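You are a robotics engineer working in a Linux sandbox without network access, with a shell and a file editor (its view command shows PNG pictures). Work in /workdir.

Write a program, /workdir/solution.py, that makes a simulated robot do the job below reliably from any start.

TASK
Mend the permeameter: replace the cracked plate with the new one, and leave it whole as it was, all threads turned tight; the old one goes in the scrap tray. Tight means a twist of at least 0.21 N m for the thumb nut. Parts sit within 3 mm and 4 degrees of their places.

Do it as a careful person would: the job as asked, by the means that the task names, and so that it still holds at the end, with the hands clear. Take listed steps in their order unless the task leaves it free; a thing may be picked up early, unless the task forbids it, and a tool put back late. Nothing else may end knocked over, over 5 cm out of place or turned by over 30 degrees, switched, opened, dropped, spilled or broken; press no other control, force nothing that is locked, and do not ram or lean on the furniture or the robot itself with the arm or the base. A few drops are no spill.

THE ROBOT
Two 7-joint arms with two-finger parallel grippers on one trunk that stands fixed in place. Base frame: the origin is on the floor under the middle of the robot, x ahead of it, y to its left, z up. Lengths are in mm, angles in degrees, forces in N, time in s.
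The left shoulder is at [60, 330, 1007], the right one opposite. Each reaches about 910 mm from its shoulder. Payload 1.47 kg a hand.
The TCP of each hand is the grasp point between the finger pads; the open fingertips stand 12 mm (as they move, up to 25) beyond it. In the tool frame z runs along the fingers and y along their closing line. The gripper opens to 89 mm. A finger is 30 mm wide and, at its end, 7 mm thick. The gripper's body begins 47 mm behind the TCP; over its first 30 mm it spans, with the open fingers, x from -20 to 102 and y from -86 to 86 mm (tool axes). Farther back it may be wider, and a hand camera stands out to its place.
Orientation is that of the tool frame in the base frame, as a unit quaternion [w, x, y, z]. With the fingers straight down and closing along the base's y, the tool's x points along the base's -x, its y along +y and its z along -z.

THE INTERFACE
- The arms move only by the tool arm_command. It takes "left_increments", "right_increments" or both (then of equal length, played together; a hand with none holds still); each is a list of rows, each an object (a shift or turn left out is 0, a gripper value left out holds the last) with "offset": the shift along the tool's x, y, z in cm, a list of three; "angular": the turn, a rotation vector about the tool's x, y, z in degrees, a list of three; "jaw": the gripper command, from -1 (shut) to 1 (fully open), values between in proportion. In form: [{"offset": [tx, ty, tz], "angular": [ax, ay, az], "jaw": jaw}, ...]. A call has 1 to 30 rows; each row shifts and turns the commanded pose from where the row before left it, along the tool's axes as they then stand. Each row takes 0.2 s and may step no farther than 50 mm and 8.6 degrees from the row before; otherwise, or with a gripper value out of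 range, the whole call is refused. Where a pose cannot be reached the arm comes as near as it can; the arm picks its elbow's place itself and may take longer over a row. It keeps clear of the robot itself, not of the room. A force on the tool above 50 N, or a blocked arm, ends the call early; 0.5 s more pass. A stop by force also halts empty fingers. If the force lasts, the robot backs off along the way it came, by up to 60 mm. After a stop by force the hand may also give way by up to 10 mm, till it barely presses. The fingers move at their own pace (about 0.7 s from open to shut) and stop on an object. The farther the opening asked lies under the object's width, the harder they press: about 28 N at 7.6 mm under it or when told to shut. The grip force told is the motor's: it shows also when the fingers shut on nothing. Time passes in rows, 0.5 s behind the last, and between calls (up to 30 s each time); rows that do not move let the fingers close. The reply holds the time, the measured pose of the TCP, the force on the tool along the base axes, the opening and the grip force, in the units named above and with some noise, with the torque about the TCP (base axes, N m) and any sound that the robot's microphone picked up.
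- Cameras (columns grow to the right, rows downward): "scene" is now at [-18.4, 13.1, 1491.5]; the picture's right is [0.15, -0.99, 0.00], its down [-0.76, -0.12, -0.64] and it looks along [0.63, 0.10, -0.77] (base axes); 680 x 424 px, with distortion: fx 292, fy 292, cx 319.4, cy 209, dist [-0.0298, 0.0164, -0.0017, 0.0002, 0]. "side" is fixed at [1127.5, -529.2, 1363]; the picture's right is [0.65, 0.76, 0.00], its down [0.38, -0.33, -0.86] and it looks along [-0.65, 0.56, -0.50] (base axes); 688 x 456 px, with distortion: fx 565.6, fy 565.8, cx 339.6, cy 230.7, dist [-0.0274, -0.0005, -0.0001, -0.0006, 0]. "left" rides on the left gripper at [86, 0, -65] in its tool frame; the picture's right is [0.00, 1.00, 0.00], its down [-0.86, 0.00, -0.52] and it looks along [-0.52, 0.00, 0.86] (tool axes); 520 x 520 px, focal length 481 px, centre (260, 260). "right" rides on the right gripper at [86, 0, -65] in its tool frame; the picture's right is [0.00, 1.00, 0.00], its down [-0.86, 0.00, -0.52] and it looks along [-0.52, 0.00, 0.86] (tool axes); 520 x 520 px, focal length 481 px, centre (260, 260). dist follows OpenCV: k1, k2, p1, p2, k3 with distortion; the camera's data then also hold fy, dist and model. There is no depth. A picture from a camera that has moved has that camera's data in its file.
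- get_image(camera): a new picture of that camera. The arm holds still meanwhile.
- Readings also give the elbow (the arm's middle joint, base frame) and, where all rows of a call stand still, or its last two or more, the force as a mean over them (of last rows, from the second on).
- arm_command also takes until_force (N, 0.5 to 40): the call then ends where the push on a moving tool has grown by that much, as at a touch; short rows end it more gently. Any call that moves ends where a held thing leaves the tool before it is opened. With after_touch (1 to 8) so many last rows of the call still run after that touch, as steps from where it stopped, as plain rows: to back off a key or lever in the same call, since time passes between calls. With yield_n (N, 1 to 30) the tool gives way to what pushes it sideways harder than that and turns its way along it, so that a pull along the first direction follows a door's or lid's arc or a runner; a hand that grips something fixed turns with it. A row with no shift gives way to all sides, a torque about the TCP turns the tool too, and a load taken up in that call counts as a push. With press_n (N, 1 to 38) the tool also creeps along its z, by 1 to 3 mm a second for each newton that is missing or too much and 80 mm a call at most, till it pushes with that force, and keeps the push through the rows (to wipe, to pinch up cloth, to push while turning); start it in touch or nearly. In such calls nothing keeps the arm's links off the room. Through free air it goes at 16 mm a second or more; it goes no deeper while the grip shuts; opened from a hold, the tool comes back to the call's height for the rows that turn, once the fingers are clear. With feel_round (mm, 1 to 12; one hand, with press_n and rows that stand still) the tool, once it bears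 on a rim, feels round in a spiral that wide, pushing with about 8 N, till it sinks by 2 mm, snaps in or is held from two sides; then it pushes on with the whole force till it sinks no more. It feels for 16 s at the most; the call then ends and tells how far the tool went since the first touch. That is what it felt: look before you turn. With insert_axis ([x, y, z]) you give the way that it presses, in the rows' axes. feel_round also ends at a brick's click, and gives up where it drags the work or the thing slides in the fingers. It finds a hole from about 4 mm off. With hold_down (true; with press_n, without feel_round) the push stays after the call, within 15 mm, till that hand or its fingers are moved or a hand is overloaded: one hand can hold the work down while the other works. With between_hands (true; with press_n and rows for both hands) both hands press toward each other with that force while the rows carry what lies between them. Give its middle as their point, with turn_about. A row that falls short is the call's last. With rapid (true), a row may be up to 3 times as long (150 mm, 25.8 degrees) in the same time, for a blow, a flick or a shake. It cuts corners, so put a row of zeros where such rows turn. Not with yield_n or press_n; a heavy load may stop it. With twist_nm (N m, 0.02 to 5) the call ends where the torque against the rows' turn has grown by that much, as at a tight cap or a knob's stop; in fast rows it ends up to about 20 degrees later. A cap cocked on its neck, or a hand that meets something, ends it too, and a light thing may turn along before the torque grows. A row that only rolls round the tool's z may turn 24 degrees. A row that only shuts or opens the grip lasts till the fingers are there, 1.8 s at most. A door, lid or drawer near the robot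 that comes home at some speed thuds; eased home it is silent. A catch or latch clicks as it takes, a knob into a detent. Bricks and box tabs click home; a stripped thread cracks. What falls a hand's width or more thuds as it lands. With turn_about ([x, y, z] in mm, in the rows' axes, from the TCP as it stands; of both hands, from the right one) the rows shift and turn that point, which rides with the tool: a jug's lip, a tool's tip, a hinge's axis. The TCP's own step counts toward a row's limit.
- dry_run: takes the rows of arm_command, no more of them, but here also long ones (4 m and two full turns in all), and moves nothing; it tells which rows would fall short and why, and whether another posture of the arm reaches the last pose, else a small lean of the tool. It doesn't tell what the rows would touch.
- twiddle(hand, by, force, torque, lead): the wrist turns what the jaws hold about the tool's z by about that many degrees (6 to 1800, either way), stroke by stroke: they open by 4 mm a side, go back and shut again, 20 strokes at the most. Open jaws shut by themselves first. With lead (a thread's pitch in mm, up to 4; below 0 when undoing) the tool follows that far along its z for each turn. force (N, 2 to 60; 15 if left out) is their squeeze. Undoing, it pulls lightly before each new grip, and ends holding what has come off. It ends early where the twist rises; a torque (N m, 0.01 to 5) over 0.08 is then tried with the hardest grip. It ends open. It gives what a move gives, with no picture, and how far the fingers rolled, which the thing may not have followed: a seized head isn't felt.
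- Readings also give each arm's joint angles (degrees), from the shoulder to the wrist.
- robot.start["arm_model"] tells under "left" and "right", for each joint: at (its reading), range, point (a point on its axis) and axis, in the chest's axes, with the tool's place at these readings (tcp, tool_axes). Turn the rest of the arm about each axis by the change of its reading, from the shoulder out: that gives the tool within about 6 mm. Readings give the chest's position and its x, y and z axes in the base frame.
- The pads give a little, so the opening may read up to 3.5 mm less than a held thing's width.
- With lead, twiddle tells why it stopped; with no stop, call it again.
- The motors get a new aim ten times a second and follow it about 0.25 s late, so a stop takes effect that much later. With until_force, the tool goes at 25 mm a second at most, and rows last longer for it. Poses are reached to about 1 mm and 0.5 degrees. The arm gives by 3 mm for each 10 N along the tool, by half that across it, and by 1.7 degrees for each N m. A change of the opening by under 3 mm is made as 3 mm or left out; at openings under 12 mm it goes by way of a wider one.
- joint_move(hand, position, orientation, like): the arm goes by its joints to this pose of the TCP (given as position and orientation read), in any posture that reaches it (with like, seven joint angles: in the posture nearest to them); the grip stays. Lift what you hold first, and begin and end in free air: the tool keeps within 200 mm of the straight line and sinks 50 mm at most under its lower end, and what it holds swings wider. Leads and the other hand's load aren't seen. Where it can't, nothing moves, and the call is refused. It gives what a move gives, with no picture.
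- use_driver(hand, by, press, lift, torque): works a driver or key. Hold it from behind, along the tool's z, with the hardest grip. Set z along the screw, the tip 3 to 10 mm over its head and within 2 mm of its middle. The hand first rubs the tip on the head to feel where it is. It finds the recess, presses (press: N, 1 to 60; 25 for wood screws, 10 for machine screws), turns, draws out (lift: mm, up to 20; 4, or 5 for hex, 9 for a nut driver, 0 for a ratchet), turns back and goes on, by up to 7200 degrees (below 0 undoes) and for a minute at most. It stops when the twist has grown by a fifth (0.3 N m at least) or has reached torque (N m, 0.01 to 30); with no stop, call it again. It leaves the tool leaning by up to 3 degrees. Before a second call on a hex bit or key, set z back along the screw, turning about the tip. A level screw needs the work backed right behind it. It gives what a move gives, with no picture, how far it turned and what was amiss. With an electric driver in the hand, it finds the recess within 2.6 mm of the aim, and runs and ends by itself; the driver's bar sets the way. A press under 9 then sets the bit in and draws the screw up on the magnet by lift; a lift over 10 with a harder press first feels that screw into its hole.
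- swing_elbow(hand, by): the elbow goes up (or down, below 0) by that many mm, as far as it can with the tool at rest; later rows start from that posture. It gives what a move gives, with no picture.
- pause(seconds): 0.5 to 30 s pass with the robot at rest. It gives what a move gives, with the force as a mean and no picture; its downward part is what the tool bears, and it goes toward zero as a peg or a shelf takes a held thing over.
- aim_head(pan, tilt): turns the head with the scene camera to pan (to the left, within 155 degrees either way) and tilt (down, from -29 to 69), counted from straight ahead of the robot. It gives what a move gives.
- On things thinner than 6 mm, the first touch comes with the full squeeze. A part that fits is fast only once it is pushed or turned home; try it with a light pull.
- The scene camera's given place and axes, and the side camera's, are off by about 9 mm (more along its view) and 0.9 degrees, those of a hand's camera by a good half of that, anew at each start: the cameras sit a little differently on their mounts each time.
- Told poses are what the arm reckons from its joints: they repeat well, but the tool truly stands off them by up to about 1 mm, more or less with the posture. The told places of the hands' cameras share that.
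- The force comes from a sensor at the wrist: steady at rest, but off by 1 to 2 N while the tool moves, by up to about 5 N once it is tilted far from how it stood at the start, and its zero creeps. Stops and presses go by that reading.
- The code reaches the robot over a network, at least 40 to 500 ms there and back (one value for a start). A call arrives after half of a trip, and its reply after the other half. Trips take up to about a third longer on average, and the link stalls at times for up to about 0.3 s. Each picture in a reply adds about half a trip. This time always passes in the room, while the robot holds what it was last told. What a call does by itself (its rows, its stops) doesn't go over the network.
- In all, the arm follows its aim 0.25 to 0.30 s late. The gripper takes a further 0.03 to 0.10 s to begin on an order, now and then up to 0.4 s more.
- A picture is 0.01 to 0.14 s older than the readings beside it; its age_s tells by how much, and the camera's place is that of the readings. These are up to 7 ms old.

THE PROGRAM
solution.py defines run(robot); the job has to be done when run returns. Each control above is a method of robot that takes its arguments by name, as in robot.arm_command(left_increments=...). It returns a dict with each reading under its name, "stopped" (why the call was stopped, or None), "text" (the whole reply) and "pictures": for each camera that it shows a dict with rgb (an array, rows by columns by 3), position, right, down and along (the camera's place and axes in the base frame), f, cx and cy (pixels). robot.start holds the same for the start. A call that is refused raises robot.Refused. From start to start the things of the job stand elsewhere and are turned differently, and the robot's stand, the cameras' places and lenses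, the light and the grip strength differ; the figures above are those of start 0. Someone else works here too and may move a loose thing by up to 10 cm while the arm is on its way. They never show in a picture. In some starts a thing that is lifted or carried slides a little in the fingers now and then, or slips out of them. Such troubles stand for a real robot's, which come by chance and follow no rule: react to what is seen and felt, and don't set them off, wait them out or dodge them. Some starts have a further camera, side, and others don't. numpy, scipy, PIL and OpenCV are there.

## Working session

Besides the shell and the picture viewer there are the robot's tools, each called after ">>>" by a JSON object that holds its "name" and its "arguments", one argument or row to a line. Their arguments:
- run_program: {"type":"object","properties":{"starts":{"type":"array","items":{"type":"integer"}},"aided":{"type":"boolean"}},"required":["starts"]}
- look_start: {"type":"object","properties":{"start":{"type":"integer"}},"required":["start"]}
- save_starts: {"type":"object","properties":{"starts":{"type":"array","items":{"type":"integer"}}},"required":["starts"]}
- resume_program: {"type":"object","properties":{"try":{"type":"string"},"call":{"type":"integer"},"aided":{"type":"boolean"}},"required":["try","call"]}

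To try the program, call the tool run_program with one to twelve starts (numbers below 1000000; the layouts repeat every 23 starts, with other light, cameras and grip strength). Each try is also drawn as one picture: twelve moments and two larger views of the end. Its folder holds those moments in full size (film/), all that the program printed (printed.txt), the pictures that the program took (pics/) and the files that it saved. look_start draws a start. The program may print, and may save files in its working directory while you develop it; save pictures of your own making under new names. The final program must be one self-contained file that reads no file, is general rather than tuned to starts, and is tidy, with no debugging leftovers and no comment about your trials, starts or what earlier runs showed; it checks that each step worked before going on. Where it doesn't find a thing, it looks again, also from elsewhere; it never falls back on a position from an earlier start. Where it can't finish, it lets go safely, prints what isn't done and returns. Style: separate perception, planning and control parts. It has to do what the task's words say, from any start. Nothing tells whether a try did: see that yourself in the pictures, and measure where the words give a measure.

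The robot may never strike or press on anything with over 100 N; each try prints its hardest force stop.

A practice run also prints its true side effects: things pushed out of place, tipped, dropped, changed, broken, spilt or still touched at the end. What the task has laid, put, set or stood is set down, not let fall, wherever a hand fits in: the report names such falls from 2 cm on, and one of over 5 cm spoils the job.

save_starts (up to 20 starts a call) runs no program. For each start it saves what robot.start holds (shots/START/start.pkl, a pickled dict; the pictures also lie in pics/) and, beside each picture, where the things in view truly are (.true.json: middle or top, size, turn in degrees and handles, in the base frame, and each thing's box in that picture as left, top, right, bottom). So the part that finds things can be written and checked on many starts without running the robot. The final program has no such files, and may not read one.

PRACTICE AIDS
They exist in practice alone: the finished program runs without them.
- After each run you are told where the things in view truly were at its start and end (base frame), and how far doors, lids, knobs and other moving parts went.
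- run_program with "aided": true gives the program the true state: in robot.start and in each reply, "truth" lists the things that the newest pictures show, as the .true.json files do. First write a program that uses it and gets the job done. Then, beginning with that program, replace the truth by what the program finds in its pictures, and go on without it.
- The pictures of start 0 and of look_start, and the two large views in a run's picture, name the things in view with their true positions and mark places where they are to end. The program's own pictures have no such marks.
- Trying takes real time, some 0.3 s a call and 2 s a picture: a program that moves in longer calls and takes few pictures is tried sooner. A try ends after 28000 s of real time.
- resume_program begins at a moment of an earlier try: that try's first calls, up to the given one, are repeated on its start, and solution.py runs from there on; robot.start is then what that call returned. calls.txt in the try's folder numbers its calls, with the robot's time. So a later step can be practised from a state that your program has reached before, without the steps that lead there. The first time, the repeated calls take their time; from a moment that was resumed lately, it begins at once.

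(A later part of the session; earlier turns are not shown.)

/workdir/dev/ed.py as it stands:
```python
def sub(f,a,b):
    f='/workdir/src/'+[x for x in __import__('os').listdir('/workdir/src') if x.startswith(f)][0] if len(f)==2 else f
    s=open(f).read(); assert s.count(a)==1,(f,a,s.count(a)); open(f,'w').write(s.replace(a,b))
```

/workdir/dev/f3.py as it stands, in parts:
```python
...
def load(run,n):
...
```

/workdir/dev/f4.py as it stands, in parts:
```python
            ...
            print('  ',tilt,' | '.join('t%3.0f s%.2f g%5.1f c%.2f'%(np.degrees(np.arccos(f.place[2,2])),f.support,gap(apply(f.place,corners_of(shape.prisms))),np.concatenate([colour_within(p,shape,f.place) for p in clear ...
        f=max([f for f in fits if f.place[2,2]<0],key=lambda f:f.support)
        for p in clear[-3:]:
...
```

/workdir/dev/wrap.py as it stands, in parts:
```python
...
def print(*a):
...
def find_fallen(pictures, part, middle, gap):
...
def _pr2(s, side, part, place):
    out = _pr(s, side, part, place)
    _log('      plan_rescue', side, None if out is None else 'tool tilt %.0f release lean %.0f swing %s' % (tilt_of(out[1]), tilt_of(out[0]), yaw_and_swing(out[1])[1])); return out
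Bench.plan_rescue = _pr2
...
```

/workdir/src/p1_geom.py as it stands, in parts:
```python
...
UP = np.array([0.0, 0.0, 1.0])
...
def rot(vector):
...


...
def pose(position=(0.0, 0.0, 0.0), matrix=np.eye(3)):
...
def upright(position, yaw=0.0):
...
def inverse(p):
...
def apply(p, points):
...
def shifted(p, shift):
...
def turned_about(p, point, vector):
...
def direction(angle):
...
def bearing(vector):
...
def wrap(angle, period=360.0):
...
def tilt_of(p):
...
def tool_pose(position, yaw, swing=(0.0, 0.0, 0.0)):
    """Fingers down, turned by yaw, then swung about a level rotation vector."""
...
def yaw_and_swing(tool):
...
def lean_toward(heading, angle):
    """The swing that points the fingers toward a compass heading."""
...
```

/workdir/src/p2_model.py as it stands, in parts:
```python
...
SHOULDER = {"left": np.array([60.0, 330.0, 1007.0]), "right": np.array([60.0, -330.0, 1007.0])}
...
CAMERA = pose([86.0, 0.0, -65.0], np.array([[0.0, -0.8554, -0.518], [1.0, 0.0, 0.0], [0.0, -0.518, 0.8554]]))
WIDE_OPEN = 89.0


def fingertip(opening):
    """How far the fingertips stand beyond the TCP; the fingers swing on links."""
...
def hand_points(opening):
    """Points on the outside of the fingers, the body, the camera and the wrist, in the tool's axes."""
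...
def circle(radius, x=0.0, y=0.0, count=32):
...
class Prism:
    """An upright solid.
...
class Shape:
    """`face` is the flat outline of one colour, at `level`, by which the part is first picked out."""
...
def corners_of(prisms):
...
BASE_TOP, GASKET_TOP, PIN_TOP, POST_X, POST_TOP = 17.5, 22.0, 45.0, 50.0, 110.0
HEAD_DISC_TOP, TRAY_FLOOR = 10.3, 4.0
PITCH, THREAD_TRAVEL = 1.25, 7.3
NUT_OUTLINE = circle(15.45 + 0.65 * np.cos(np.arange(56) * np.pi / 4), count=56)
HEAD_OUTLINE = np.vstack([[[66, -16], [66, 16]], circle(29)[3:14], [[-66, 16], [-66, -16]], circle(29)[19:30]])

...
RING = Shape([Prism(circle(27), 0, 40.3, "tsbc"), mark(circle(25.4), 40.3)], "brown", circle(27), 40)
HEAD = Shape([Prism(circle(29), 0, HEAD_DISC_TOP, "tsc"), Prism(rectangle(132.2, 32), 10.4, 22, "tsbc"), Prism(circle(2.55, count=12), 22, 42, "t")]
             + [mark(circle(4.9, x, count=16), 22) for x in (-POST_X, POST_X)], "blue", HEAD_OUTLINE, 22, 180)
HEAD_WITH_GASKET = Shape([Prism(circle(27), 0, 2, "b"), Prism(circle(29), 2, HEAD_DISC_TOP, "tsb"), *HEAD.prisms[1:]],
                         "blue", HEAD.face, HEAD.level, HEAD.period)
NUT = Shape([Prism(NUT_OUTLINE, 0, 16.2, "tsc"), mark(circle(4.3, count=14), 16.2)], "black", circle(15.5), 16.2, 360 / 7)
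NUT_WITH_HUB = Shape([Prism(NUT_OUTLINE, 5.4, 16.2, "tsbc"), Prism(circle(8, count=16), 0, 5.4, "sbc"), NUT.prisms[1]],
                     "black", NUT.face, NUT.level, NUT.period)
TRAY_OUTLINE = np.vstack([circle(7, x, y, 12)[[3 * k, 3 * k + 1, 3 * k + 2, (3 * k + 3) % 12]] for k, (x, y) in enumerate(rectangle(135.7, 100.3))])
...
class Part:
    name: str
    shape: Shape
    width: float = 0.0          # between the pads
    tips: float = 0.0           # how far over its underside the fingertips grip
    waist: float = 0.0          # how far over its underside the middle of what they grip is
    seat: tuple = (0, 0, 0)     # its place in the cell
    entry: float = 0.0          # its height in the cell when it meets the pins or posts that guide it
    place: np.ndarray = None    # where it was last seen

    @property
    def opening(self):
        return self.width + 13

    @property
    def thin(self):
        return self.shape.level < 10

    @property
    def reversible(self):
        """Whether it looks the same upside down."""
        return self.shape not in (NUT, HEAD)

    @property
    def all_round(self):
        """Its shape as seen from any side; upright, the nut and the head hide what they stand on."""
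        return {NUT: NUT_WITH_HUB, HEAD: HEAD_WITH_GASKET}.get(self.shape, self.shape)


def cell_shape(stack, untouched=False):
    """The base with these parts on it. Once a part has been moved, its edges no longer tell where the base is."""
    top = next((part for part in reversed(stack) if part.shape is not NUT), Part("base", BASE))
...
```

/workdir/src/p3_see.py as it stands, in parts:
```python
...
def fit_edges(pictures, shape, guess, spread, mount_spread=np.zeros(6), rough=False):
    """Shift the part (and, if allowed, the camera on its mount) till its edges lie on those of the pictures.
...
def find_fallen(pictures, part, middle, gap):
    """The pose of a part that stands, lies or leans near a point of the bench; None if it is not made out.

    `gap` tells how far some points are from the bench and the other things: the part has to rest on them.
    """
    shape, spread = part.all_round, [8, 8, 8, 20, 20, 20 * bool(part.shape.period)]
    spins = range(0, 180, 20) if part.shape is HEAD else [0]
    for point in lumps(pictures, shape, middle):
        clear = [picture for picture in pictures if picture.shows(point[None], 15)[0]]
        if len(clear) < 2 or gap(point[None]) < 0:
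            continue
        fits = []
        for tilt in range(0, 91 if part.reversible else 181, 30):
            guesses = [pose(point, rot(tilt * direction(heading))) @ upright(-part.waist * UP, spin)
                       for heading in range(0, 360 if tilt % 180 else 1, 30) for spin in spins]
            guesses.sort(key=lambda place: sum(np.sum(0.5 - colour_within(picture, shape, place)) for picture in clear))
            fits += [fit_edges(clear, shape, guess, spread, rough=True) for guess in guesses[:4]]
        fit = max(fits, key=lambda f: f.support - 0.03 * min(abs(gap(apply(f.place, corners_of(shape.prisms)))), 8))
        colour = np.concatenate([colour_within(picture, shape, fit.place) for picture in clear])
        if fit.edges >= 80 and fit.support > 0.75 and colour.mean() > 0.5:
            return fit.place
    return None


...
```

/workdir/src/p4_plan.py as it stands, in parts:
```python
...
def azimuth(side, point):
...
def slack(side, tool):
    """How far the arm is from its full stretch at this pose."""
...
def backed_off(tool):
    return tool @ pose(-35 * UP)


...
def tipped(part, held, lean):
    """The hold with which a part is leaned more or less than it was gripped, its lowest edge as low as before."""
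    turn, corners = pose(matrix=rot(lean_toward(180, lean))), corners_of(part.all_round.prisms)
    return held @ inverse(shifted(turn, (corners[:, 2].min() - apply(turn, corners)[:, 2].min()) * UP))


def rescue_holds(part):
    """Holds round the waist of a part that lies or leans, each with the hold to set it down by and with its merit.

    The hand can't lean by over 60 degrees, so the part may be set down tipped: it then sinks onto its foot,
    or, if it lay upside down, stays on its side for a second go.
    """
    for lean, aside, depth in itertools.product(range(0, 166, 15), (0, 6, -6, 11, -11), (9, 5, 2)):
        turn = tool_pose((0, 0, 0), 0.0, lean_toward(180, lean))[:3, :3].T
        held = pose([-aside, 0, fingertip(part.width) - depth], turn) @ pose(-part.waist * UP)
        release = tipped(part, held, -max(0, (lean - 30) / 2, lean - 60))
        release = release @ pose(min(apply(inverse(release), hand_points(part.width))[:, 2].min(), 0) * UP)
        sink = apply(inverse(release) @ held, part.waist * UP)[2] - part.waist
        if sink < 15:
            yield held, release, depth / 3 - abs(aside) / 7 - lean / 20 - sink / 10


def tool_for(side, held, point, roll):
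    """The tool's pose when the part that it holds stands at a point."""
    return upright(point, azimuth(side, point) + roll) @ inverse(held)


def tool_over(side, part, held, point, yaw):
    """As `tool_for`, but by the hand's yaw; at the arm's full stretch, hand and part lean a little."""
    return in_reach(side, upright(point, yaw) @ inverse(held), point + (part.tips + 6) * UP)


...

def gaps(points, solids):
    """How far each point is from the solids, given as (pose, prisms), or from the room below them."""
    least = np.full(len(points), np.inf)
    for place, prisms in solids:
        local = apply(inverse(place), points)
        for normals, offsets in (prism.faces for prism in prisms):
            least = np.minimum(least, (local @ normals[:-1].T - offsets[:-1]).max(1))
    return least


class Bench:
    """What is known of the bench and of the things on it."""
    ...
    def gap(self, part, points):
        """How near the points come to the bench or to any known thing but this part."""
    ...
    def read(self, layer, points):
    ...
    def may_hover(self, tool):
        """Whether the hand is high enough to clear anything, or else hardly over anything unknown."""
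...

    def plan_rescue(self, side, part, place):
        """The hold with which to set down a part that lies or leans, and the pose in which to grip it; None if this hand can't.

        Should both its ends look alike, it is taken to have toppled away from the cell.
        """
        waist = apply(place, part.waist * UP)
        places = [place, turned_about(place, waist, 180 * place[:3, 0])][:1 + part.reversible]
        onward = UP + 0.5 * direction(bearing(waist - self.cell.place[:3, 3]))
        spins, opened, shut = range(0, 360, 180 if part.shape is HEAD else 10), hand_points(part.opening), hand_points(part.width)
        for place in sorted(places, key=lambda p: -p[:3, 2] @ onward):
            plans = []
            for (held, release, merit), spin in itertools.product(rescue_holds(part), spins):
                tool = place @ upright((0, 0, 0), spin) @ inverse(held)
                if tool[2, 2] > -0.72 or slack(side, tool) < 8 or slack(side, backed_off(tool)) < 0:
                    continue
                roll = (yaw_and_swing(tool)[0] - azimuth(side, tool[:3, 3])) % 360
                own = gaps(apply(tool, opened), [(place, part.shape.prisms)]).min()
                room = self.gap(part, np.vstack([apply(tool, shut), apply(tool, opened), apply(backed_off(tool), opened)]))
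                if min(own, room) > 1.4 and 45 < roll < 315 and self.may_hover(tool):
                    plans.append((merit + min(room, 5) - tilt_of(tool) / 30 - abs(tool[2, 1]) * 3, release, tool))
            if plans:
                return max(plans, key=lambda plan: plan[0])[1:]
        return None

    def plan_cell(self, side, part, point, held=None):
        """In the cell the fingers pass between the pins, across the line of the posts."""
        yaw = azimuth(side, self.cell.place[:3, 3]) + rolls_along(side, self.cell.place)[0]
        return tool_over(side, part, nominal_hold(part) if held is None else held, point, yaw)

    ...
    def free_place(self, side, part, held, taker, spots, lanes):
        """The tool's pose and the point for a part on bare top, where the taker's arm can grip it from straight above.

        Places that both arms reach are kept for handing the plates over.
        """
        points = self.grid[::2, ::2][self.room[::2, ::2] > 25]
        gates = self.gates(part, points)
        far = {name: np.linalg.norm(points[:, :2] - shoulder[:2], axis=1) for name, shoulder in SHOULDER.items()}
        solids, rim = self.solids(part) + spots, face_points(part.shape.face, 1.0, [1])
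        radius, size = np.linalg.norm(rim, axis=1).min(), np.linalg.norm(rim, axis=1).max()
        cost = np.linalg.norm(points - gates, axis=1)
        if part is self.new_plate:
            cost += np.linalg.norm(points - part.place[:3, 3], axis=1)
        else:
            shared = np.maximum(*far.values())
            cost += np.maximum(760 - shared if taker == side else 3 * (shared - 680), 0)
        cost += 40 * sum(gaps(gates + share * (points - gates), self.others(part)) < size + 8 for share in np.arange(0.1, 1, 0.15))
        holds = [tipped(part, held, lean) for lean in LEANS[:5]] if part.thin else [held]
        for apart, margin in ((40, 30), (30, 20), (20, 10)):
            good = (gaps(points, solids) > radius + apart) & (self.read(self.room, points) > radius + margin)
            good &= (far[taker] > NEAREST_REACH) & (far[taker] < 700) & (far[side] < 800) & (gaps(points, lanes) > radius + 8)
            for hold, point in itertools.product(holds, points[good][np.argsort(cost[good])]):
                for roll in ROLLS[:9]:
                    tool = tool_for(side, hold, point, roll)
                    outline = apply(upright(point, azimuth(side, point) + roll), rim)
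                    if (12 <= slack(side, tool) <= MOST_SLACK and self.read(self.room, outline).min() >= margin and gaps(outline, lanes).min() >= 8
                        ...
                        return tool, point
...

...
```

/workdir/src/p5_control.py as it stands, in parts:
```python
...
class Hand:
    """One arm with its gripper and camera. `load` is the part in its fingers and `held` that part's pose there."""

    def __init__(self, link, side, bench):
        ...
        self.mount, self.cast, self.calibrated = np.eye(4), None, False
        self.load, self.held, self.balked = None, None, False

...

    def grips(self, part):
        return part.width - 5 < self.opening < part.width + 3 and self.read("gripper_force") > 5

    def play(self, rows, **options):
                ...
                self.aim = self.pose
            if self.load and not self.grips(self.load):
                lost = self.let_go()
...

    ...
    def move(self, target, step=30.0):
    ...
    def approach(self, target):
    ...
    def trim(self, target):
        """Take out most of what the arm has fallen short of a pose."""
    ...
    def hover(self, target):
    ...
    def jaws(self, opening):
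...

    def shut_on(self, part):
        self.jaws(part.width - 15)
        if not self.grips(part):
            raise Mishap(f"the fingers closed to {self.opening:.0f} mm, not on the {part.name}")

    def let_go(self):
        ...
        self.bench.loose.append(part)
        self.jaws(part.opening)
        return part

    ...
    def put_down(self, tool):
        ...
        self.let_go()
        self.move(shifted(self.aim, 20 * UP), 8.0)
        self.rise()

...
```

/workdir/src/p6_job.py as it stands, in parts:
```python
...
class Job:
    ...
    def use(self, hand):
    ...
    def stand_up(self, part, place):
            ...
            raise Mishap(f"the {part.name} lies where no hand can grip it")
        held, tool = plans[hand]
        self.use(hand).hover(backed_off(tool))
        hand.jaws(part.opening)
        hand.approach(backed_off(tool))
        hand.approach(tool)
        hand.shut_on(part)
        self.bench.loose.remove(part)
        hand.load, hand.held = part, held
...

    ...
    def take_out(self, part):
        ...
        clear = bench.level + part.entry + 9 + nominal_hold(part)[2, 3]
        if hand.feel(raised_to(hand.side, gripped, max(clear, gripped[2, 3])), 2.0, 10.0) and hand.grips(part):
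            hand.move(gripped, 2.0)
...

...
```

View /workdir/view/a.png

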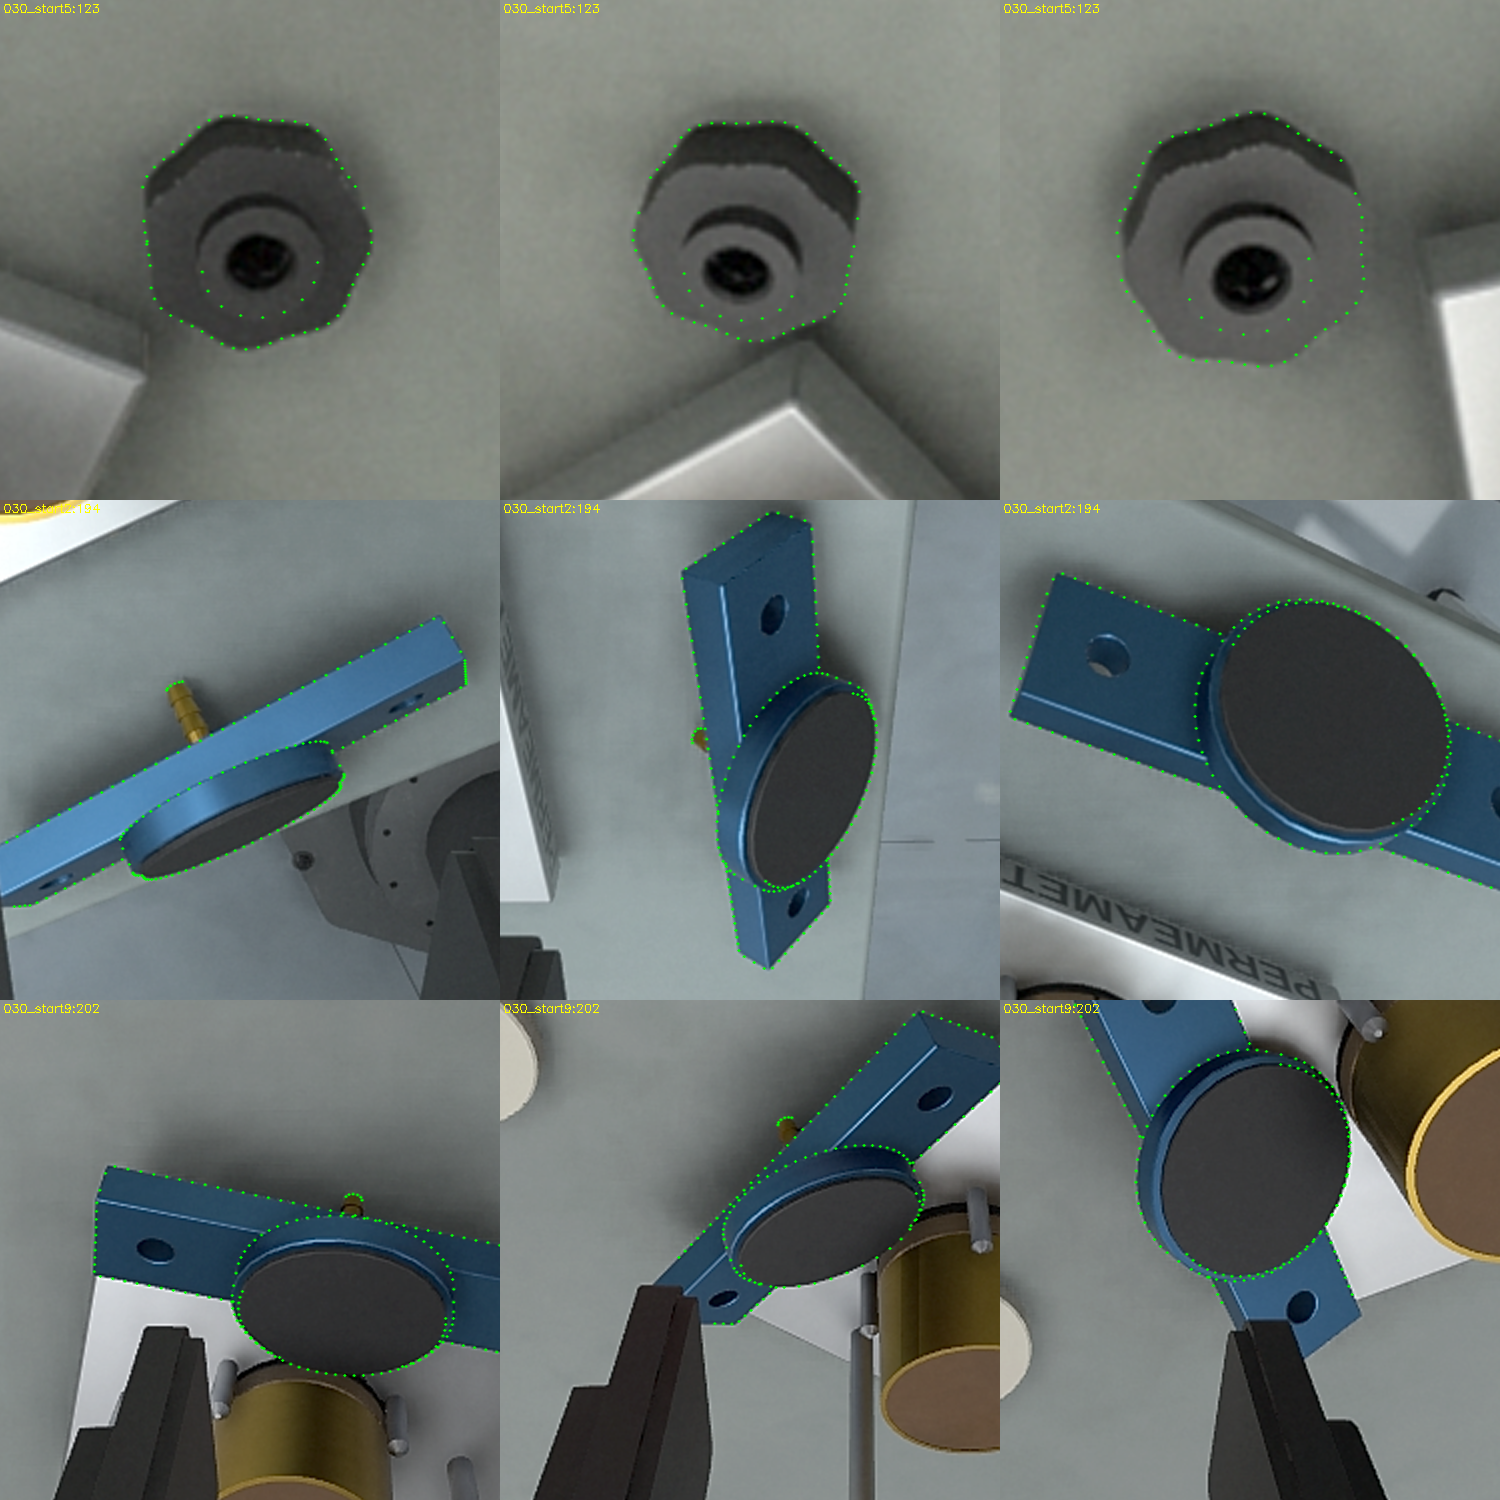

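```bash
cd /workdir; cat > /tmp/e.py <<'E'
exec(open('/workdir/dev/ed.py').read())
sub('p2', '''WIDE_OPEN = 89.0
''', '''WIDE_OPEN, PLAY = 89.0, 13.0    # the widest opening, and by how much the open fingers clear a part
''')
sub('p2', 'return self.width + 13', 'return self.width + PLAY')
sub('p4', 'return tool @ pose(-35 * UP)', 'return tool @ pose(-50 * UP)')
sub('p4', '''pose(matrix=rot(lean_toward(180, lean))), corners_of''', '''pose(matrix=rot(lean * held[1, :3])), corners_of''')
s=open('/workdir/src/p4_plan.py').read()
a=s.index('def rescue_holds(');b=s.index('def tool_over(')
s=s[:a]+'''def rescue_holds(part):
    """Ways to hold a part that lies or leans: the width gripped, the hold, the hold to set it down by, and a merit.

    The hand can't lean by over 60 degrees, so the part may be set down tipped: it then sinks onto its foot,
    or, if it lay upside down, stays on its side for a second go. An overturned head is taken by its disc.
    """
    grips = [(part.width, part.waist, 0, lean) for lean in range(0, 166, 15)]
    if part.shape is HEAD:
        grips += [(2 * HEAD_DISC_RADIUS, 2.5, 90, lean) for lean in range(90, 166, 15)]
    for (width, waist, yaw, lean), aside, depth in itertools.product(grips, (0, 6, -6, 11, -11), (9, 5, 2)):
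        turn = tool_pose((0, 0, 0), 0.0, lean_toward(180, lean))[:3, :3].T
        held = pose([-aside, 0, fingertip(width) - depth], turn) @ upright(-waist * UP, yaw)
        release = tipped(part, held, -max(0, (lean - 30) / 2, lean - 60))
        release = release @ pose(min(apply(inverse(release), hand_points(width))[:, 2].min(), 0) * UP)
        sink = apply(inverse(release) @ held, waist * UP)[2] - waist
        if sink < 27:
            yield width, held, release, depth / 3 - abs(aside) / 7 - lean / 20 - max(lean - 105, 0) / 8 - sink / 10


def tool_for(side, held, point, roll):
    """The tool's pose, at a roll, when the part that it holds stands at a point."""
    return upright(point, azimuth(side, point) + roll - yaw_and_swing(inverse(held))[0]) @ inverse(held)


'''+s[b:]
a=s.index('    def plan_rescue(');b=s.index('    def plan_cell(')
s=s[:a]+'''    def plan_rescue(self, side, part, place):
        """For a part that lies or leans: the pose to grip it in, the width gripped and the hold to set it down by; or None.

        Should both its ends look alike, it is taken to have toppled away from the cell.
        """
        waist = apply(place, part.waist * UP)
        places = [place, turned_about(place, waist, 180 * place[:3, 0])][:1 + part.reversible]
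        onward = UP + 0.5 * direction(bearing(waist - self.cell.place[:3, 3]))
        spins = range(0, 360, 180 if part.shape is HEAD else 10)
        for place in sorted(places, key=lambda p: -p[:3, 2] @ onward):
            plans = []
            for (width, held, release, merit), spin in itertools.product(rescue_holds(part), spins):
                tool = place @ upright((0, 0, 0), spin) @ inverse(held)
                if tool[2, 2] > -0.72 or slack(side, tool) < 8 or slack(side, backed_off(tool)) < 0:
                    continue
                roll = (yaw_and_swing(tool)[0] - azimuth(side, tool[:3, 3])) % 360
                opened, shut = apply(tool, hand_points(width + PLAY)), apply(tool, hand_points(width))
                own = gaps(opened, [(place, part.all_round.prisms)], undersides=True).min()
                room = self.gap(part, np.vstack([shut, opened, opened + (backed_off(tool) - tool)[:3, 3]]))
                if min(own, room) > 1.4 and 30 < roll < 330 and self.may_hover(tool):
                    plans.append((merit + min(room, 5) - tilt_of(tool) / 30 - abs(tool[2, 1]) * 3, tool, width, release))
            if plans:
                return max(plans, key=lambda plan: plan[0])[1:]
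        return None

'''+s[b:]
open('/workdir/src/p4_plan.py','w').write(s)
sub('p4', '''def gaps(points, solids):
    """How far each point is from the solids, given as (pose, prisms), or from the room below them."""
    least = np.full(len(points), np.inf)
''', '''def gaps(points, solids, undersides=False):
    """How far each point is from the solids, given as (pose, prisms); without undersides they reach down for ever."""
    least, faces = np.full(len(points), np.inf), slice(None if undersides else -1)
''')
sub('p4', '(local @ normals[:-1].T - offsets[:-1]).max(1))', '(local @ normals[faces].T - offsets[faces]).max(1))')
sub('p4', 'outline = apply(upright(point, azimuth(side, point) + roll), rim)', 'outline = apply(tool @ hold, rim)')
sub('p2', 'HEAD_DISC_TOP, TRAY_FLOOR = 10.3, 4.0', 'HEAD_DISC_RADIUS, HEAD_DISC_TOP, TRAY_FLOOR = 29.0, 10.3, 4.0')
sub('p2', 'HEAD = Shape([Prism(circle(29), 0,', 'HEAD = Shape([Prism(HEAD_DISC, 0,')
sub('p2', 'Prism(circle(29), 2, HEAD_DISC_TOP', 'Prism(HEAD_DISC, 2, HEAD_DISC_TOP')
sub('p2', 'HEAD_OUTLINE = np.vstack([[[66, -16], [66, 16]], circle(29)[3:14], [[-66, 16], [-66, -16]], circle(29)[19:30]])',
 'HEAD_DISC = circle(HEAD_DISC_RADIUS)\nHEAD_OUTLINE = np.vstack([[[66, -16], [66, 16]], HEAD_DISC[3:14], [[-66, 16], [-66, -16]], HEAD_DISC[19:30]])')
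# control
sub('p5', '''`load` is the part in its fingers and `held` that part's pose there."""''', '''`load` is the part in its fingers, `held` that part's pose there, `width` what they grip."""''')
sub('p5', 'self.load, self.held, self.balked = None, None, False', 'self.load, self.held, self.width, self.balked = None, None, 0.0, False')
sub('p5', '''    def grips(self, part):
        return part.width - 5 < self.opening < part.width + 3 and self.read("gripper_force") > 5''', '''    @property
    def grips(self):
        return self.width - 5 < self.opening < self.width + 3 and self.read("gripper_force") > 5''')
sub('p5', 'not self.grips(self.load):', 'not self.grips:')
sub('p5', '''    def shut_on(self, part):
        self.jaws(part.width - 15)
        if not self.grips(part):''', '''    def shut_on(self, part, width=None):
        self.width = width or part.width
        self.jaws(self.width - 15)
        if not self.grips:''')
sub('p5', '''        self.jaws(part.opening)
        return part''', '''        self.jaws(self.width + PLAY)
        return part''')
sub('p5', '''        self.move(shifted(self.aim, 20 * UP), 8.0)
''', '''        self.move(backed_off(self.aim), 8.0)
''')
sub('p6', 'and hand.grips(part):', 'and hand.grips:')
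sub('p6', '''        held, tool = plans[hand]
        self.use(hand).hover(backed_off(tool))
        hand.jaws(part.opening)
        hand.approach(backed_off(tool))
        hand.approach(tool)
        hand.shut_on(part)
''', '''        tool, width, held = plans[hand]
        self.use(hand).hover(backed_off(tool))
        hand.jaws(width + PLAY)
        hand.approach(backed_off(tool))
        hand.trim(backed_off(tool))
        hand.approach(tool)
        hand.shut_on(part, width)
''')
sub('/workdir/dev/wrap.py', "'tool tilt %.0f release lean %.0f swing %s' % (tilt_of(out[1]), tilt_of(out[0]), yaw_and_swing(out[1])[1])", "'tool tilt %.0f width %.0f release lean %.0f swing %s L %.0f' % (tilt_of(out[0]), out[1], tilt_of(out[2]), yaw_and_swing(out[0])[1], np.degrees(np.arccos(-out[0][:3, 2] @ place[:3, 2])))")
E
python /tmp/e.py; cat > dev/f5.py <<'E'
import sys
_a=sys.argv[1:]
exec(open('/workdir/dev/f3.py').read().split("if __name__=='__main__':\n  for")[0])
for a in _a:
    r,n=a.split(':');run='/workdir/runs/'+r;pics,part,middle,solids,gap=load(run,int(n))
    place=find_fallen(pics,part,middle,gap)
    if place is None: print(a,part.name,'NONE');continue
    b=Bench();b.level=middle[2];b.grid,b.room,b.headroom,b.cell.place,_=pickle.load(open(run+'/map.pkl','rb'))
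    b.gap=lambda p,pts:gap(pts)
    s='%s %s tilt %.0f'%(a,part.name,np.degrees(np.arccos(place[2,2])))
    if not (tilt_of(place)<6 and abs(place[2,3]-b.level)<4):
      for side in SHOULDER:
        t0=time.time();plan=b.plan_rescue(side,part,place)
        if plan is None: s+=' | %s None'%side;continue
        tool,w,rel=plan;h=inverse(tool)@place
        s+=' | %s tilt %.0f w %.0f L %.0f rel %.0f roll %.0f waist-in-tool %s room %.1f %.0fs'%(side,tilt_of(tool),w,np.degrees(np.arccos(-tool[:3,2]@place[:3,2])),tilt_of(rel),(yaw_and_swing(tool)[0]-azimuth(side,tool[:3,3]))%360,np.round(apply(h,(part.waist if w<58 else 2.5)*UP)-fingertip(w)*UP),gap(apply(tool,hand_points(w))),time.time()-t0)
    print(s,flush=True)
E
(python dev/f5.py $(awk 'NR%2' /tmp/cases.txt) > /tmp/a.txt & python dev/f5.py $(awk 'NR%2==0' /tmp/cases.txt) > /tmp/b.txt; wait); cat /tmp/a.txt /tmp/b.txt | sort -k2,3
```

```text
030_start10:280 cracked plate tilt 25 | left tilt 25 w 54 L 0 rel 0 roll 155 waist-in-tool [-0. -0. -9.] room 5.1 2s | right tilt 25 w 54 L 0 rel 0 roll 94 waist-in-tool [-0. -0. -9.] room 5.1 2s
030_start11:327 cracked plate tilt 1
030_start4:287 cracked plate tilt 0
030_start7:295 cracked plate tilt 26 | left tilt 4 w 54 L 30 rel 30 roll 153 waist-in-tool [-11.  -0.  -9.] room 5.4 1s | right tilt 17 w 54 L 30 rel 30 roll 136 waist-in-tool [-6.  0. -2.] room 2.1 0s
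030_start0:180 head tilt 128 | left tilt 38 w 58 L 90 rel 60 roll 197 waist-in-tool [11.  0. -9.] room 6.3 0s | right tilt 23 w 58 L 105 rel 60 roll 124 waist-in-tool [11.  0. -9.] room 16.5 0s
030_start1:159 head tilt 128 | left tilt 8 w 58 L 120 rel 60 roll 243 waist-in-tool [11.  0. -9.] room 12.4 0s | right tilt 8 w 58 L 120 rel 60 roll 179 waist-in-tool [11.  0. -9.] room 12.4 0s
030_start2:194 head tilt 128 | left tilt 9 w 58 L 120 rel 60 roll 211 waist-in-tool [11.  0. -9.] room 12.1 0s | right tilt 9 w 58 L 120 rel 60 roll 140 waist-in-tool [11.  0. -9.] room 12.1 0s
030_start3:160 head tilt 0
030_start6:158 head tilt 128 | left tilt 8 w 58 L 120 rel 60 roll 67 waist-in-tool [11. -0. -9.] room 12.9 0s | right None
030_start7:163 head tilt 5
030_start9:202 head tilt 154 | left tilt 5 w 58 L 150 rel 60 roll 166 waist-in-tool [ 6.  0. -5.] room 8.6 0s | right None
030_start10:197 soil ring tilt 0
030_start11:240 soil ring tilt 90 | left tilt 15 w 54 L 75 rel 53 roll 240 waist-in-tool [-0. -0. -9.] room 14.7 1s | right tilt 30 w 54 L 120 rel 60 roll 187 waist-in-tool [ 0.  0. -9.] room 9.2 0s
030_start11:277 soil ring tilt 0
030_start4:198 soil ring tilt 90 | left tilt 15 w 54 L 105 rel 53 roll 171 waist-in-tool [-0. -0. -9.] room 13.7 2s | right tilt 30 w 54 L 60 rel 45 roll 288 waist-in-tool [ 0.  0. -9.] room 10.8 1s
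030_start4:235 soil ring tilt 0
030_start7:206 soil ring tilt 89 | left tilt 16 w 54 L 105 rel 60 roll 151 waist-in-tool [-0.  0. -9.] room 8.7 0s | right tilt 40 w 54 L 90 rel 60 roll 104 waist-in-tool [-0.  0. -2.] room 3.6 0s
030_start7:243 soil ring tilt 0
030_start9:1580 soil ring tilt 103 | left tilt 17 w 54 L 120 rel 45 roll 252 waist-in-tool [-0. -0. -9.] room 5.5 1s | right tilt 13 w 54 L 90 rel 60 roll 195 waist-in-tool [ 0. -0. -9.] room 7.4 0s
030_start9:1617 soil ring tilt 0
030_start0:137 thumb nut tilt 0
030_start10:118 thumb nut tilt 0
030_start11:162 thumb nut tilt 1
030_start1:116 thumb nut tilt 179 | left tilt 29 w 31 L 150 rel 60 roll 297 waist-in-tool [ 6.  0. -2.] room 4.0 1s | right tilt 29 w 31 L 150 rel 60 roll 230 waist-in-tool [ 6.  0. -2.] room 4.0 1s
030_start2:113 thumb nut tilt 0 | left tilt 0 w 31 L 0 rel 0 roll 190 waist-in-tool [-0.  0. -5.] room 5.2 2s | right tilt 0 w 31 L 0 rel 0 roll 134 waist-in-tool [ 6. -0. -5.] room 1.6 1s
030_start3:117 thumb nut tilt 1
030_start4:120 thumb nut tilt 0
030_start5:123 thumb nut tilt 178 | left None | right None
030_start6:115 thumb nut tilt 178 | left tilt 32 w 31 L 150 rel 60 roll 101 waist-in-tool [ 6.  0. -2.] room 4.0 1s | right tilt 32 w 31 L 150 rel 60 roll 38 waist-in-tool [ 6.  0. -2.] room 3.9 0s
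030_start7:120 thumb nut tilt 0
030_start8:117 thumb nut tilt 180 | left tilt 30 w 31 L 150 rel 60 roll 66 waist-in-tool [11.  0. -2.] room 1.9 1s | right None
030_start9:120 thumb nut tilt 139 | left tilt 14 w 31 L 150 rel 60 roll 164 waist-in-tool [ 6.  0. -2.] room 4.2 1s | right tilt 11 w 31 L 150 rel 60 roll 86 waist-in-tool [11. -0. -5.] room 3.0 1s
```

```bash
cd /workdir; sed -i 's/for f in fits if f.place\[2,2\]<0\]/for f in fits if f.place[2,2]*float(os.environ.get("S",1))<0]/' dev/f4.py; S=-1 python dev/f4.py 030_start1:116 030_start6:115 030_start4:120 | cut -c1-130
```

```text
030_start1:116 lump [559.17 -33.5  750.32] 4 11.189666597337464
   0 t  4 s0.70 g -1.4 c0.95
   30 t 25 s0.55 g -4.7 c0.96 | t 36 s0.57 g -5.2 c0.95 | t 37 s0.56 g -5.1 c0.95 | t 26 s0.56 g -4.7 c0.96
   60 t 45 s0.54 g -6.4 c0.96 | t 42 s0.56 g -5.8 c0.95 | t 35 s0.55 g -4.9 c0.95 | t 45 s0.57 g -6.2 c0.96
   90 t110 s0.43 g -6.1 c0.96 | t 66 s0.49 g -8.1 c0.98 | t105 s0.38 g -5.5 c0.96 | t131 s0.73 g -6.1 c0.95
   120 t132 s0.71 g -6.1 c0.96 | t133 s0.74 g -6.1 c0.95 | t133 s0.71 g -6.1 c0.95 | t141 s0.68 g -5.1 c0.95
   150 t158 s0.65 g -2.1 c0.96 | t156 s0.67 g -2.6 c0.96 | t155 s0.65 g -3.0 c0.96 | t159 s0.65 g -1.8 c0.96
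   180 t179 s0.88 g  4.6 c0.95
030_start6:115 lump [691.23 163.3  751.27] 8 12.64261424970175
   0 t  2 s0.71 g -1.3 c0.89
   30 t  8 s0.56 g -2.4 c0.90 | t  6 s0.58 g -2.2 c0.90 | t  2 s0.60 g -1.6 c0.90 | t  4 s0.54 g -2.5 c0.90
   60 t 12 s0.44 g -5.8 c0.91 | t 20 s0.49 g -7.6 c0.90 | t 10 s0.44 g -5.2 c0.91 | t 20 s0.47 g -7.7 c0.91
   90 t 47 s0.38 g-10.9 c0.92 | t 62 s0.40 g-11.6 c0.92 | t132 s0.57 g -3.0 c0.88 | t 82 s0.39 g -8.8 c0.92
   120 t147 s0.48 g -3.2 c0.90 | t144 s0.57 g -4.3 c0.91 | t149 s0.45 g -3.6 c0.91 | t142 s0.68 g -4.0 c0.90
   150 t178 s0.84 g  5.1 c0.89 | t174 s0.79 g  4.1 c0.89 | t171 s0.72 g  3.1 c0.89 | t175 s0.62 g  4.2 c0.89
   180 t173 s0.66 g  2.6 c0.90
030_start4:120 lump [595.74   9.47 749.02] 8 9.45314761735176
   0 t  0 s0.98 g -0.3 c0.82
   30 t  0 s0.98 g -0.3 c0.82 | t  0 s0.98 g -0.3 c0.82 | t  0 s0.98 g -0.3 c0.82 | t  0 s0.98 g -0.3 c0.82
   60 t  4 s0.46 g -4.2 c0.84 | t 17 s0.36 g -7.5 c0.84 | t  5 s0.45 g -4.4 c0.84 | t 15 s0.37 g -7.6 c0.84
   90 t 81 s0.26 g -7.1 c0.84 | t100 s0.37 g-11.5 c0.87 | t 76 s0.36 g-10.1 c0.87 | t105 s0.41 g-10.5 c0.87
   120 t175 s0.72 g  1.9 c0.81 | t178 s0.67 g  1.5 c0.83 | t176 s0.65 g  1.8 c0.80 | t164 s0.61 g  1.7 c0.81
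   150 t179 s0.83 g  2.5 c0.82 | t179 s0.83 g  2.5 c0.82 | t179 s0.83 g  2.4 c0.82 | t178 s0.75 g  2.9 c0.81
   180 t179 s0.83 g  2.5 c0.82
```

View /workdir/view/a.png

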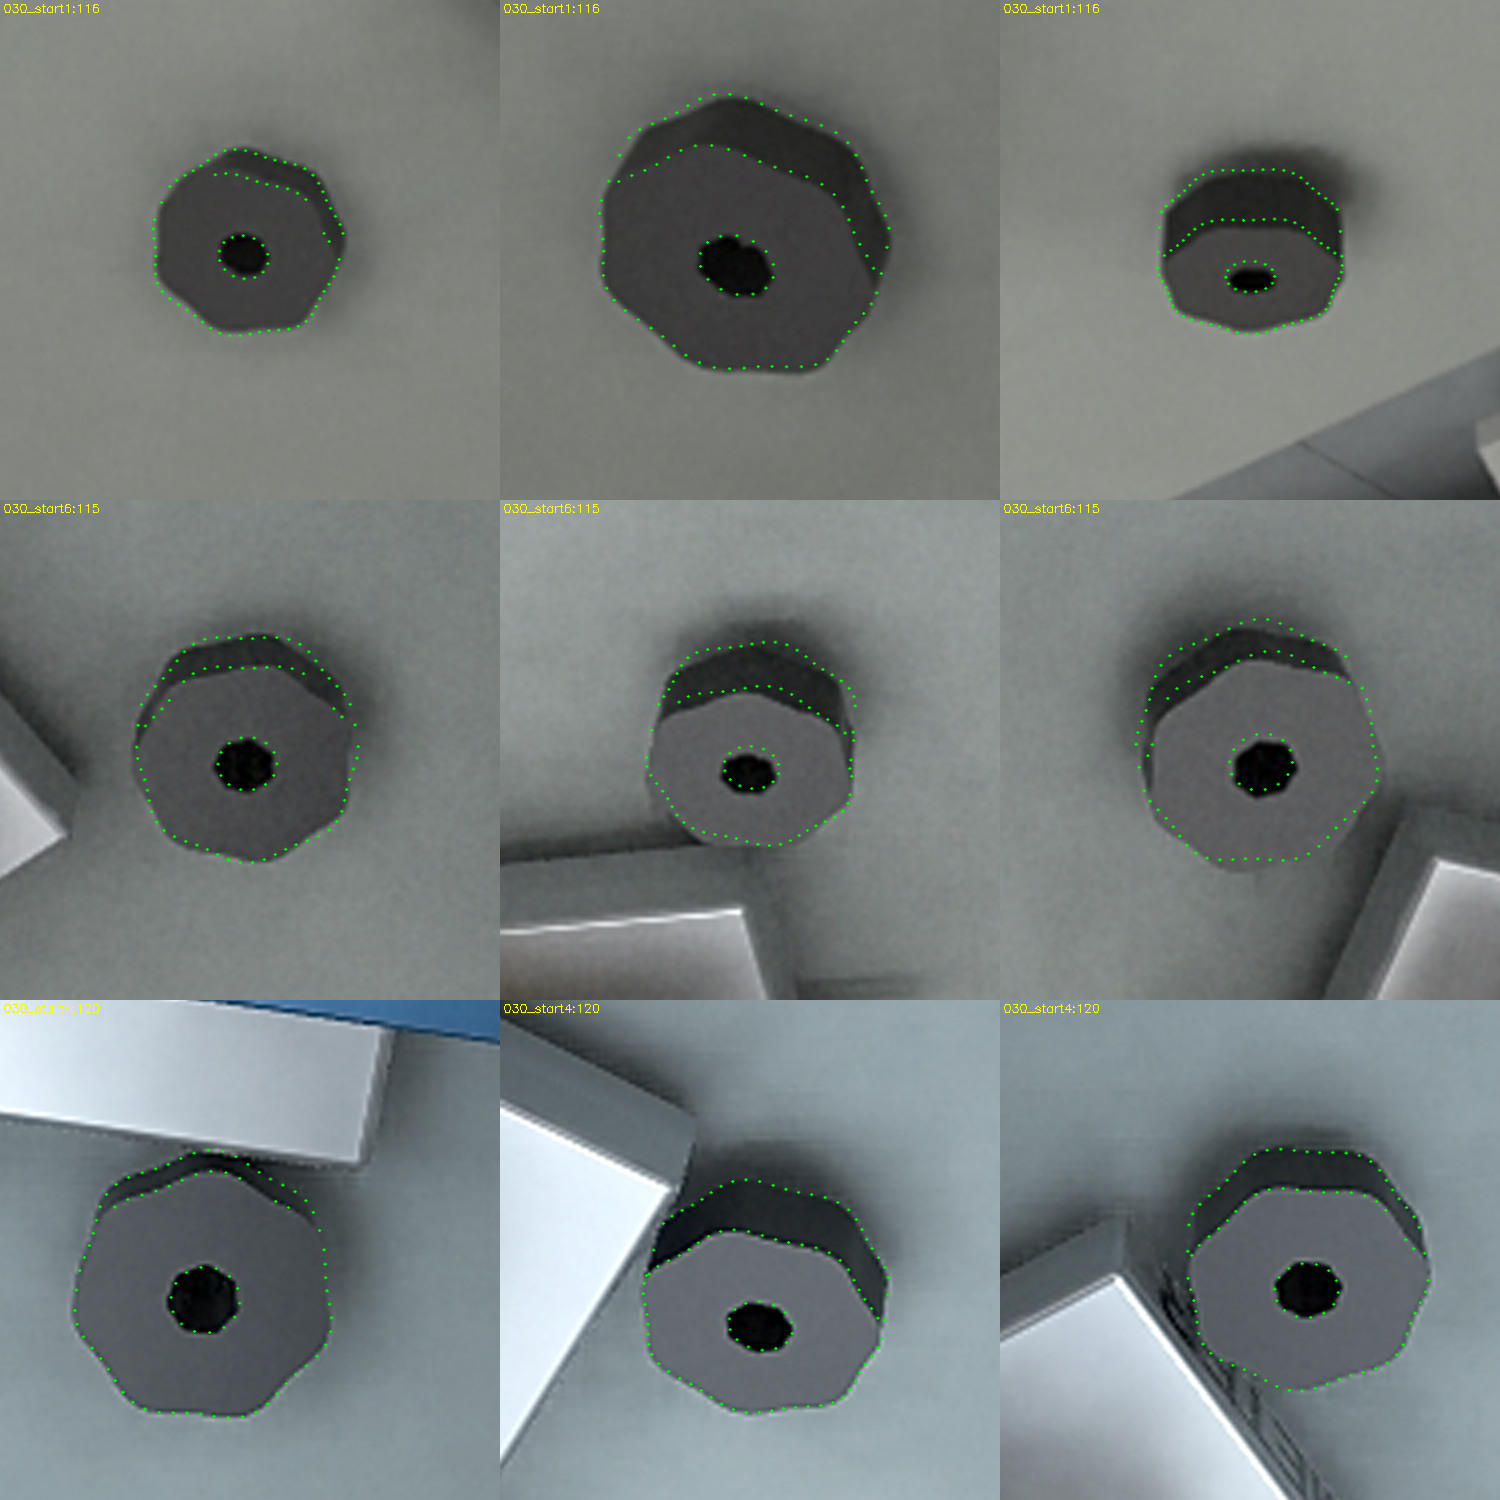

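```bash
cd /workdir; cat > /tmp/e.py <<'E'
exec(open('/workdir/dev/ed.py').read())
sub('p2', '''Prism(circle(8, count=16), 0, 5.4, "sbc"), NUT.prisms[1]],
                     "black",''', '''Prism(circle(8, count=16), 0, 5.4, "tsbc"), NUT.prisms[1],
                      Prism(circle(4.3, count=14), 0, 0, "b")], "black",''')
sub('p2', '''        return {NUT: NUT_WITH_HUB, HEAD: HEAD_WITH_GASKET}.get(self.shape, self.shape)
''', '''        return {NUT: NUT_WITH_HUB, HEAD: HEAD_WITH_GASKET}.get(self.shape, self.shape)

    def overturned(self, place):
        return place @ turned_about(np.eye(4), self.waist * UP, [180, 0, 0])
''')
sub('p3', '''    spins = range(0, 180, 20) if part.shape is HEAD else [0]
''', '''    spins = np.arange(0, max(shape.period, 1), 20)

    def merit(fit):
        return fit.support - 0.03 * min(abs(gap(apply(fit.place, corners_of(shape.prisms)))), 8)

''')
sub('p3', '''        fit = max(fits, key=lambda f: f.support - 0.03 * min(abs(gap(apply(f.place, corners_of(shape.prisms)))), 8))
''', '''        guesses = [fit.place for fit in sorted(fits, key=merit)[-3:]]
        guesses += [part.overturned(guess) for guess in guesses if not part.reversible]
        fit = max((fit_edges(clear, shape, guess, spread) for guess in guesses), key=merit)
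''')
sub('p4', '''        waist = apply(place, part.waist * UP)
        places = [place, turned_about(place, waist, 180 * place[:3, 0])][:1 + part.reversible]
        onward = UP + 0.5 * direction(bearing(waist - self.cell.place[:3, 3]))
''', '''        places = [place, part.overturned(place)] if part.reversible else [place]
        onward = UP + 0.5 * direction(bearing(apply(place, part.waist * UP) - self.cell.place[:3, 3]))
''')
sub('p4', '''part.waist, 0, lean) for lean in range(0, 166, 15)]''', '''part.waist, 0, lean) for lean in range(0, 181, 15)]''')
sub('p4', '''for lean in range(90, 166, 15)]''', '''for lean in range(90, 181, 15)]''')
E
python /tmp/e.py; echo "030_start5:198
030_start8:117
030_start11:120
030_start9:159" >> /tmp/cases.txt; ls runs/030_start11/f1*.pkl runs/030_start9/f1[0-9][0-9].pkl | tr '\n' ' '; (python dev/f5.py $(awk 'NR%2' /tmp/cases.txt) > /tmp/a.txt 2>&1 & python dev/f5.py $(awk 'NR%2==0' /tmp/cases.txt) > /tmp/b.txt 2>&1; wait); cat /tmp/a.txt /tmp/b.txt | sort -k2,3 | cut -c1-220
```

```text
runs/030_start11/f124.pkl runs/030_start11/f162.pkl runs/030_start9/f120.pkl runs/030_start9/f141.pkl runs/030_start9/f159.pkl                                                                         ~~~~^^^^^^^^^^^^
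    r,n=a.split(':');run='/workdir/runs/'+r;pics,part,middle,solids,gap=load(run,int(n))
  File "/workdir/dev/f5.py", line 5, in <module>
  File "<string>", line 7, in load
Traceback (most recent call last):
/workdir/dev/f5.py:16: RuntimeWarning: invalid value encountered in arccos
FileNotFoundError: [Errno 2] No such file or directory: '/workdir/runs/030_start11/f120.pkl'
030_start10:280 cracked plate tilt 25 | left tilt 25 w 54 L 0 rel 0 roll 155 waist-in-tool [ 0. -0. -9.] room 5.2 2s | right tilt 25 w 54 L 0 rel 0 roll 94 waist-in-tool [ 0. -0. -9.] room 5.2 2s
030_start11:327 cracked plate tilt 1
030_start4:287 cracked plate tilt 0
030_start7:295 cracked plate tilt 26 | left tilt 4 w 54 L 30 rel 30 roll 153 waist-in-tool [-11.  -0.  -9.] room 5.4 1s | right tilt 17 w 54 L 30 rel 30 roll 136 waist-in-tool [-6.  0. -2.] room 2.1 0s
030_start0:180 head tilt 128 | left tilt 38 w 58 L 90 rel 60 roll 197 waist-in-tool [11. -0. -9.] room 6.3 0s | right tilt 23 w 58 L 105 rel 60 roll 124 waist-in-tool [11.  0. -9.] room 16.5 0s
030_start1:159 head tilt 128 | left tilt 8 w 58 L 120 rel 60 roll 243 waist-in-tool [11.  0. -9.] room 12.4 0s | right tilt 8 w 58 L 120 rel 60 roll 179 waist-in-tool [11.  0. -9.] room 12.4 0s
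030_start2:194 head tilt 128 | left tilt 9 w 58 L 120 rel 60 roll 211 waist-in-tool [11.  0. -9.] room 12.0 0s | right tilt 9 w 58 L 120 rel 60 roll 140 waist-in-tool [11.  0. -9.] room 12.0 0s
030_start3:160 head tilt 0
030_start6:158 head tilt 128 | left tilt 8 w 58 L 120 rel 60 roll 67 waist-in-tool [11.  0. -9.] room 12.8 0s | right None
030_start7:163 head tilt 5
030_start9:202 head tilt 154 | left tilt 5 w 58 L 150 rel 60 roll 166 waist-in-tool [ 6.  0. -5.] room 8.6 0s | right tilt 26 w 58 L 180 rel 60 roll 109 waist-in-tool [-6.  0. -9.] room 6.5 0s
030_start10:197 soil ring tilt 0
030_start11:240 soil ring tilt 90 | left tilt 15 w 54 L 75 rel 53 roll 240 waist-in-tool [-0. -0. -9.] room 14.7 1s | right tilt 30 w 54 L 120 rel 60 roll 187 waist-in-tool [ 0.  0. -9.] room 9.2 0s
030_start11:277 soil ring tilt 0
030_start4:198 soil ring tilt 90 | left tilt 15 w 54 L 105 rel 53 roll 171 waist-in-tool [-0. -0. -9.] room 14.2 1s | right tilt 30 w 54 L 60 rel 45 roll 287 waist-in-tool [-0. -0. -9.] room 11.3 1s
030_start4:235 soil ring tilt 0
030_start7:206 soil ring tilt 89 | left tilt 16 w 54 L 105 rel 60 roll 151 waist-in-tool [-0.  0. -9.] room 8.6 0s | right tilt 40 w 54 L 90 rel 60 roll 104 waist-in-tool [-0.  0. -2.] room 3.6 0s
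030_start7:243 soil ring tilt 0
030_start9:1580 soil ring tilt 103 | left tilt 17 w 54 L 120 rel 45 roll 252 waist-in-tool [ 0.  0. -9.] room 5.5 1s | right tilt 13 w 54 L 90 rel 60 roll 195 waist-in-tool [ 0.  0. -9.] room 7.4 0s
030_start9:1617 soil ring tilt 0
030_start0:137 thumb nut tilt 0
030_start10:118 thumb nut tilt 0
030_start11:162 thumb nut tilt 0
030_start1:116 thumb nut tilt 0
030_start2:113 thumb nut tilt 0 | left tilt 0 w 31 L nan rel 0 roll 190 waist-in-tool [-0.  0. -5.] room 4.7 2s | right None
030_start3:117 thumb nut tilt 0
030_start4:120 thumb nut tilt 0
030_start5:123 thumb nut tilt 179 | left tilt 1 w 31 L 180 rel 60 roll 159 waist-in-tool [-0.  0. -2.] room 3.0 1s | right None
030_start5:198 thumb nut tilt 179 | left tilt 29 w 31 L 150 rel 60 roll 325 waist-in-tool [11. -0. -2.] room 1.6 2s | right None
030_start6:115 thumb nut tilt 0
030_start7:120 thumb nut tilt 0
030_start8:117 thumb nut tilt 179 | left tilt 31 w 31 L 150 rel 60 roll 326 waist-in-tool [11.  0. -2.] room 1.7 1s | right None
030_start8:117 thumb nut tilt 179 | left tilt 31 w 31 L 150 rel 60 roll 326 waist-in-tool [11.  0. -2.] room 1.7 1s | right None
030_start9:120 thumb nut tilt 140 | left tilt 29 w 31 L 120 rel 60 roll 170 waist-in-tool [11. -0. -2.] room 1.4 2s | right None
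030_start9:159 thumb nut tilt 140 | left tilt 29 w 31 L 120 rel 60 roll 170 waist-in-tool [11.  0. -2.] room 1.9 2s | right tilt 12 w 31 L 150 rel 60 roll 80 waist-in-tool [11.  0. -2.] room 3.3 1s
  s+=' | %s tilt %.0f w %.0f L %.0f rel %.0f roll %.0f waist-in-tool %s room %.1f %.0fs'%(side,tilt_of(tool),w,np.degrees(np.arccos(-tool[:3,2]@place[:3,2])),tilt_of(rel),(yaw_and_swing(tool)[0]-azimuth(side,tool[:3,3]))
```

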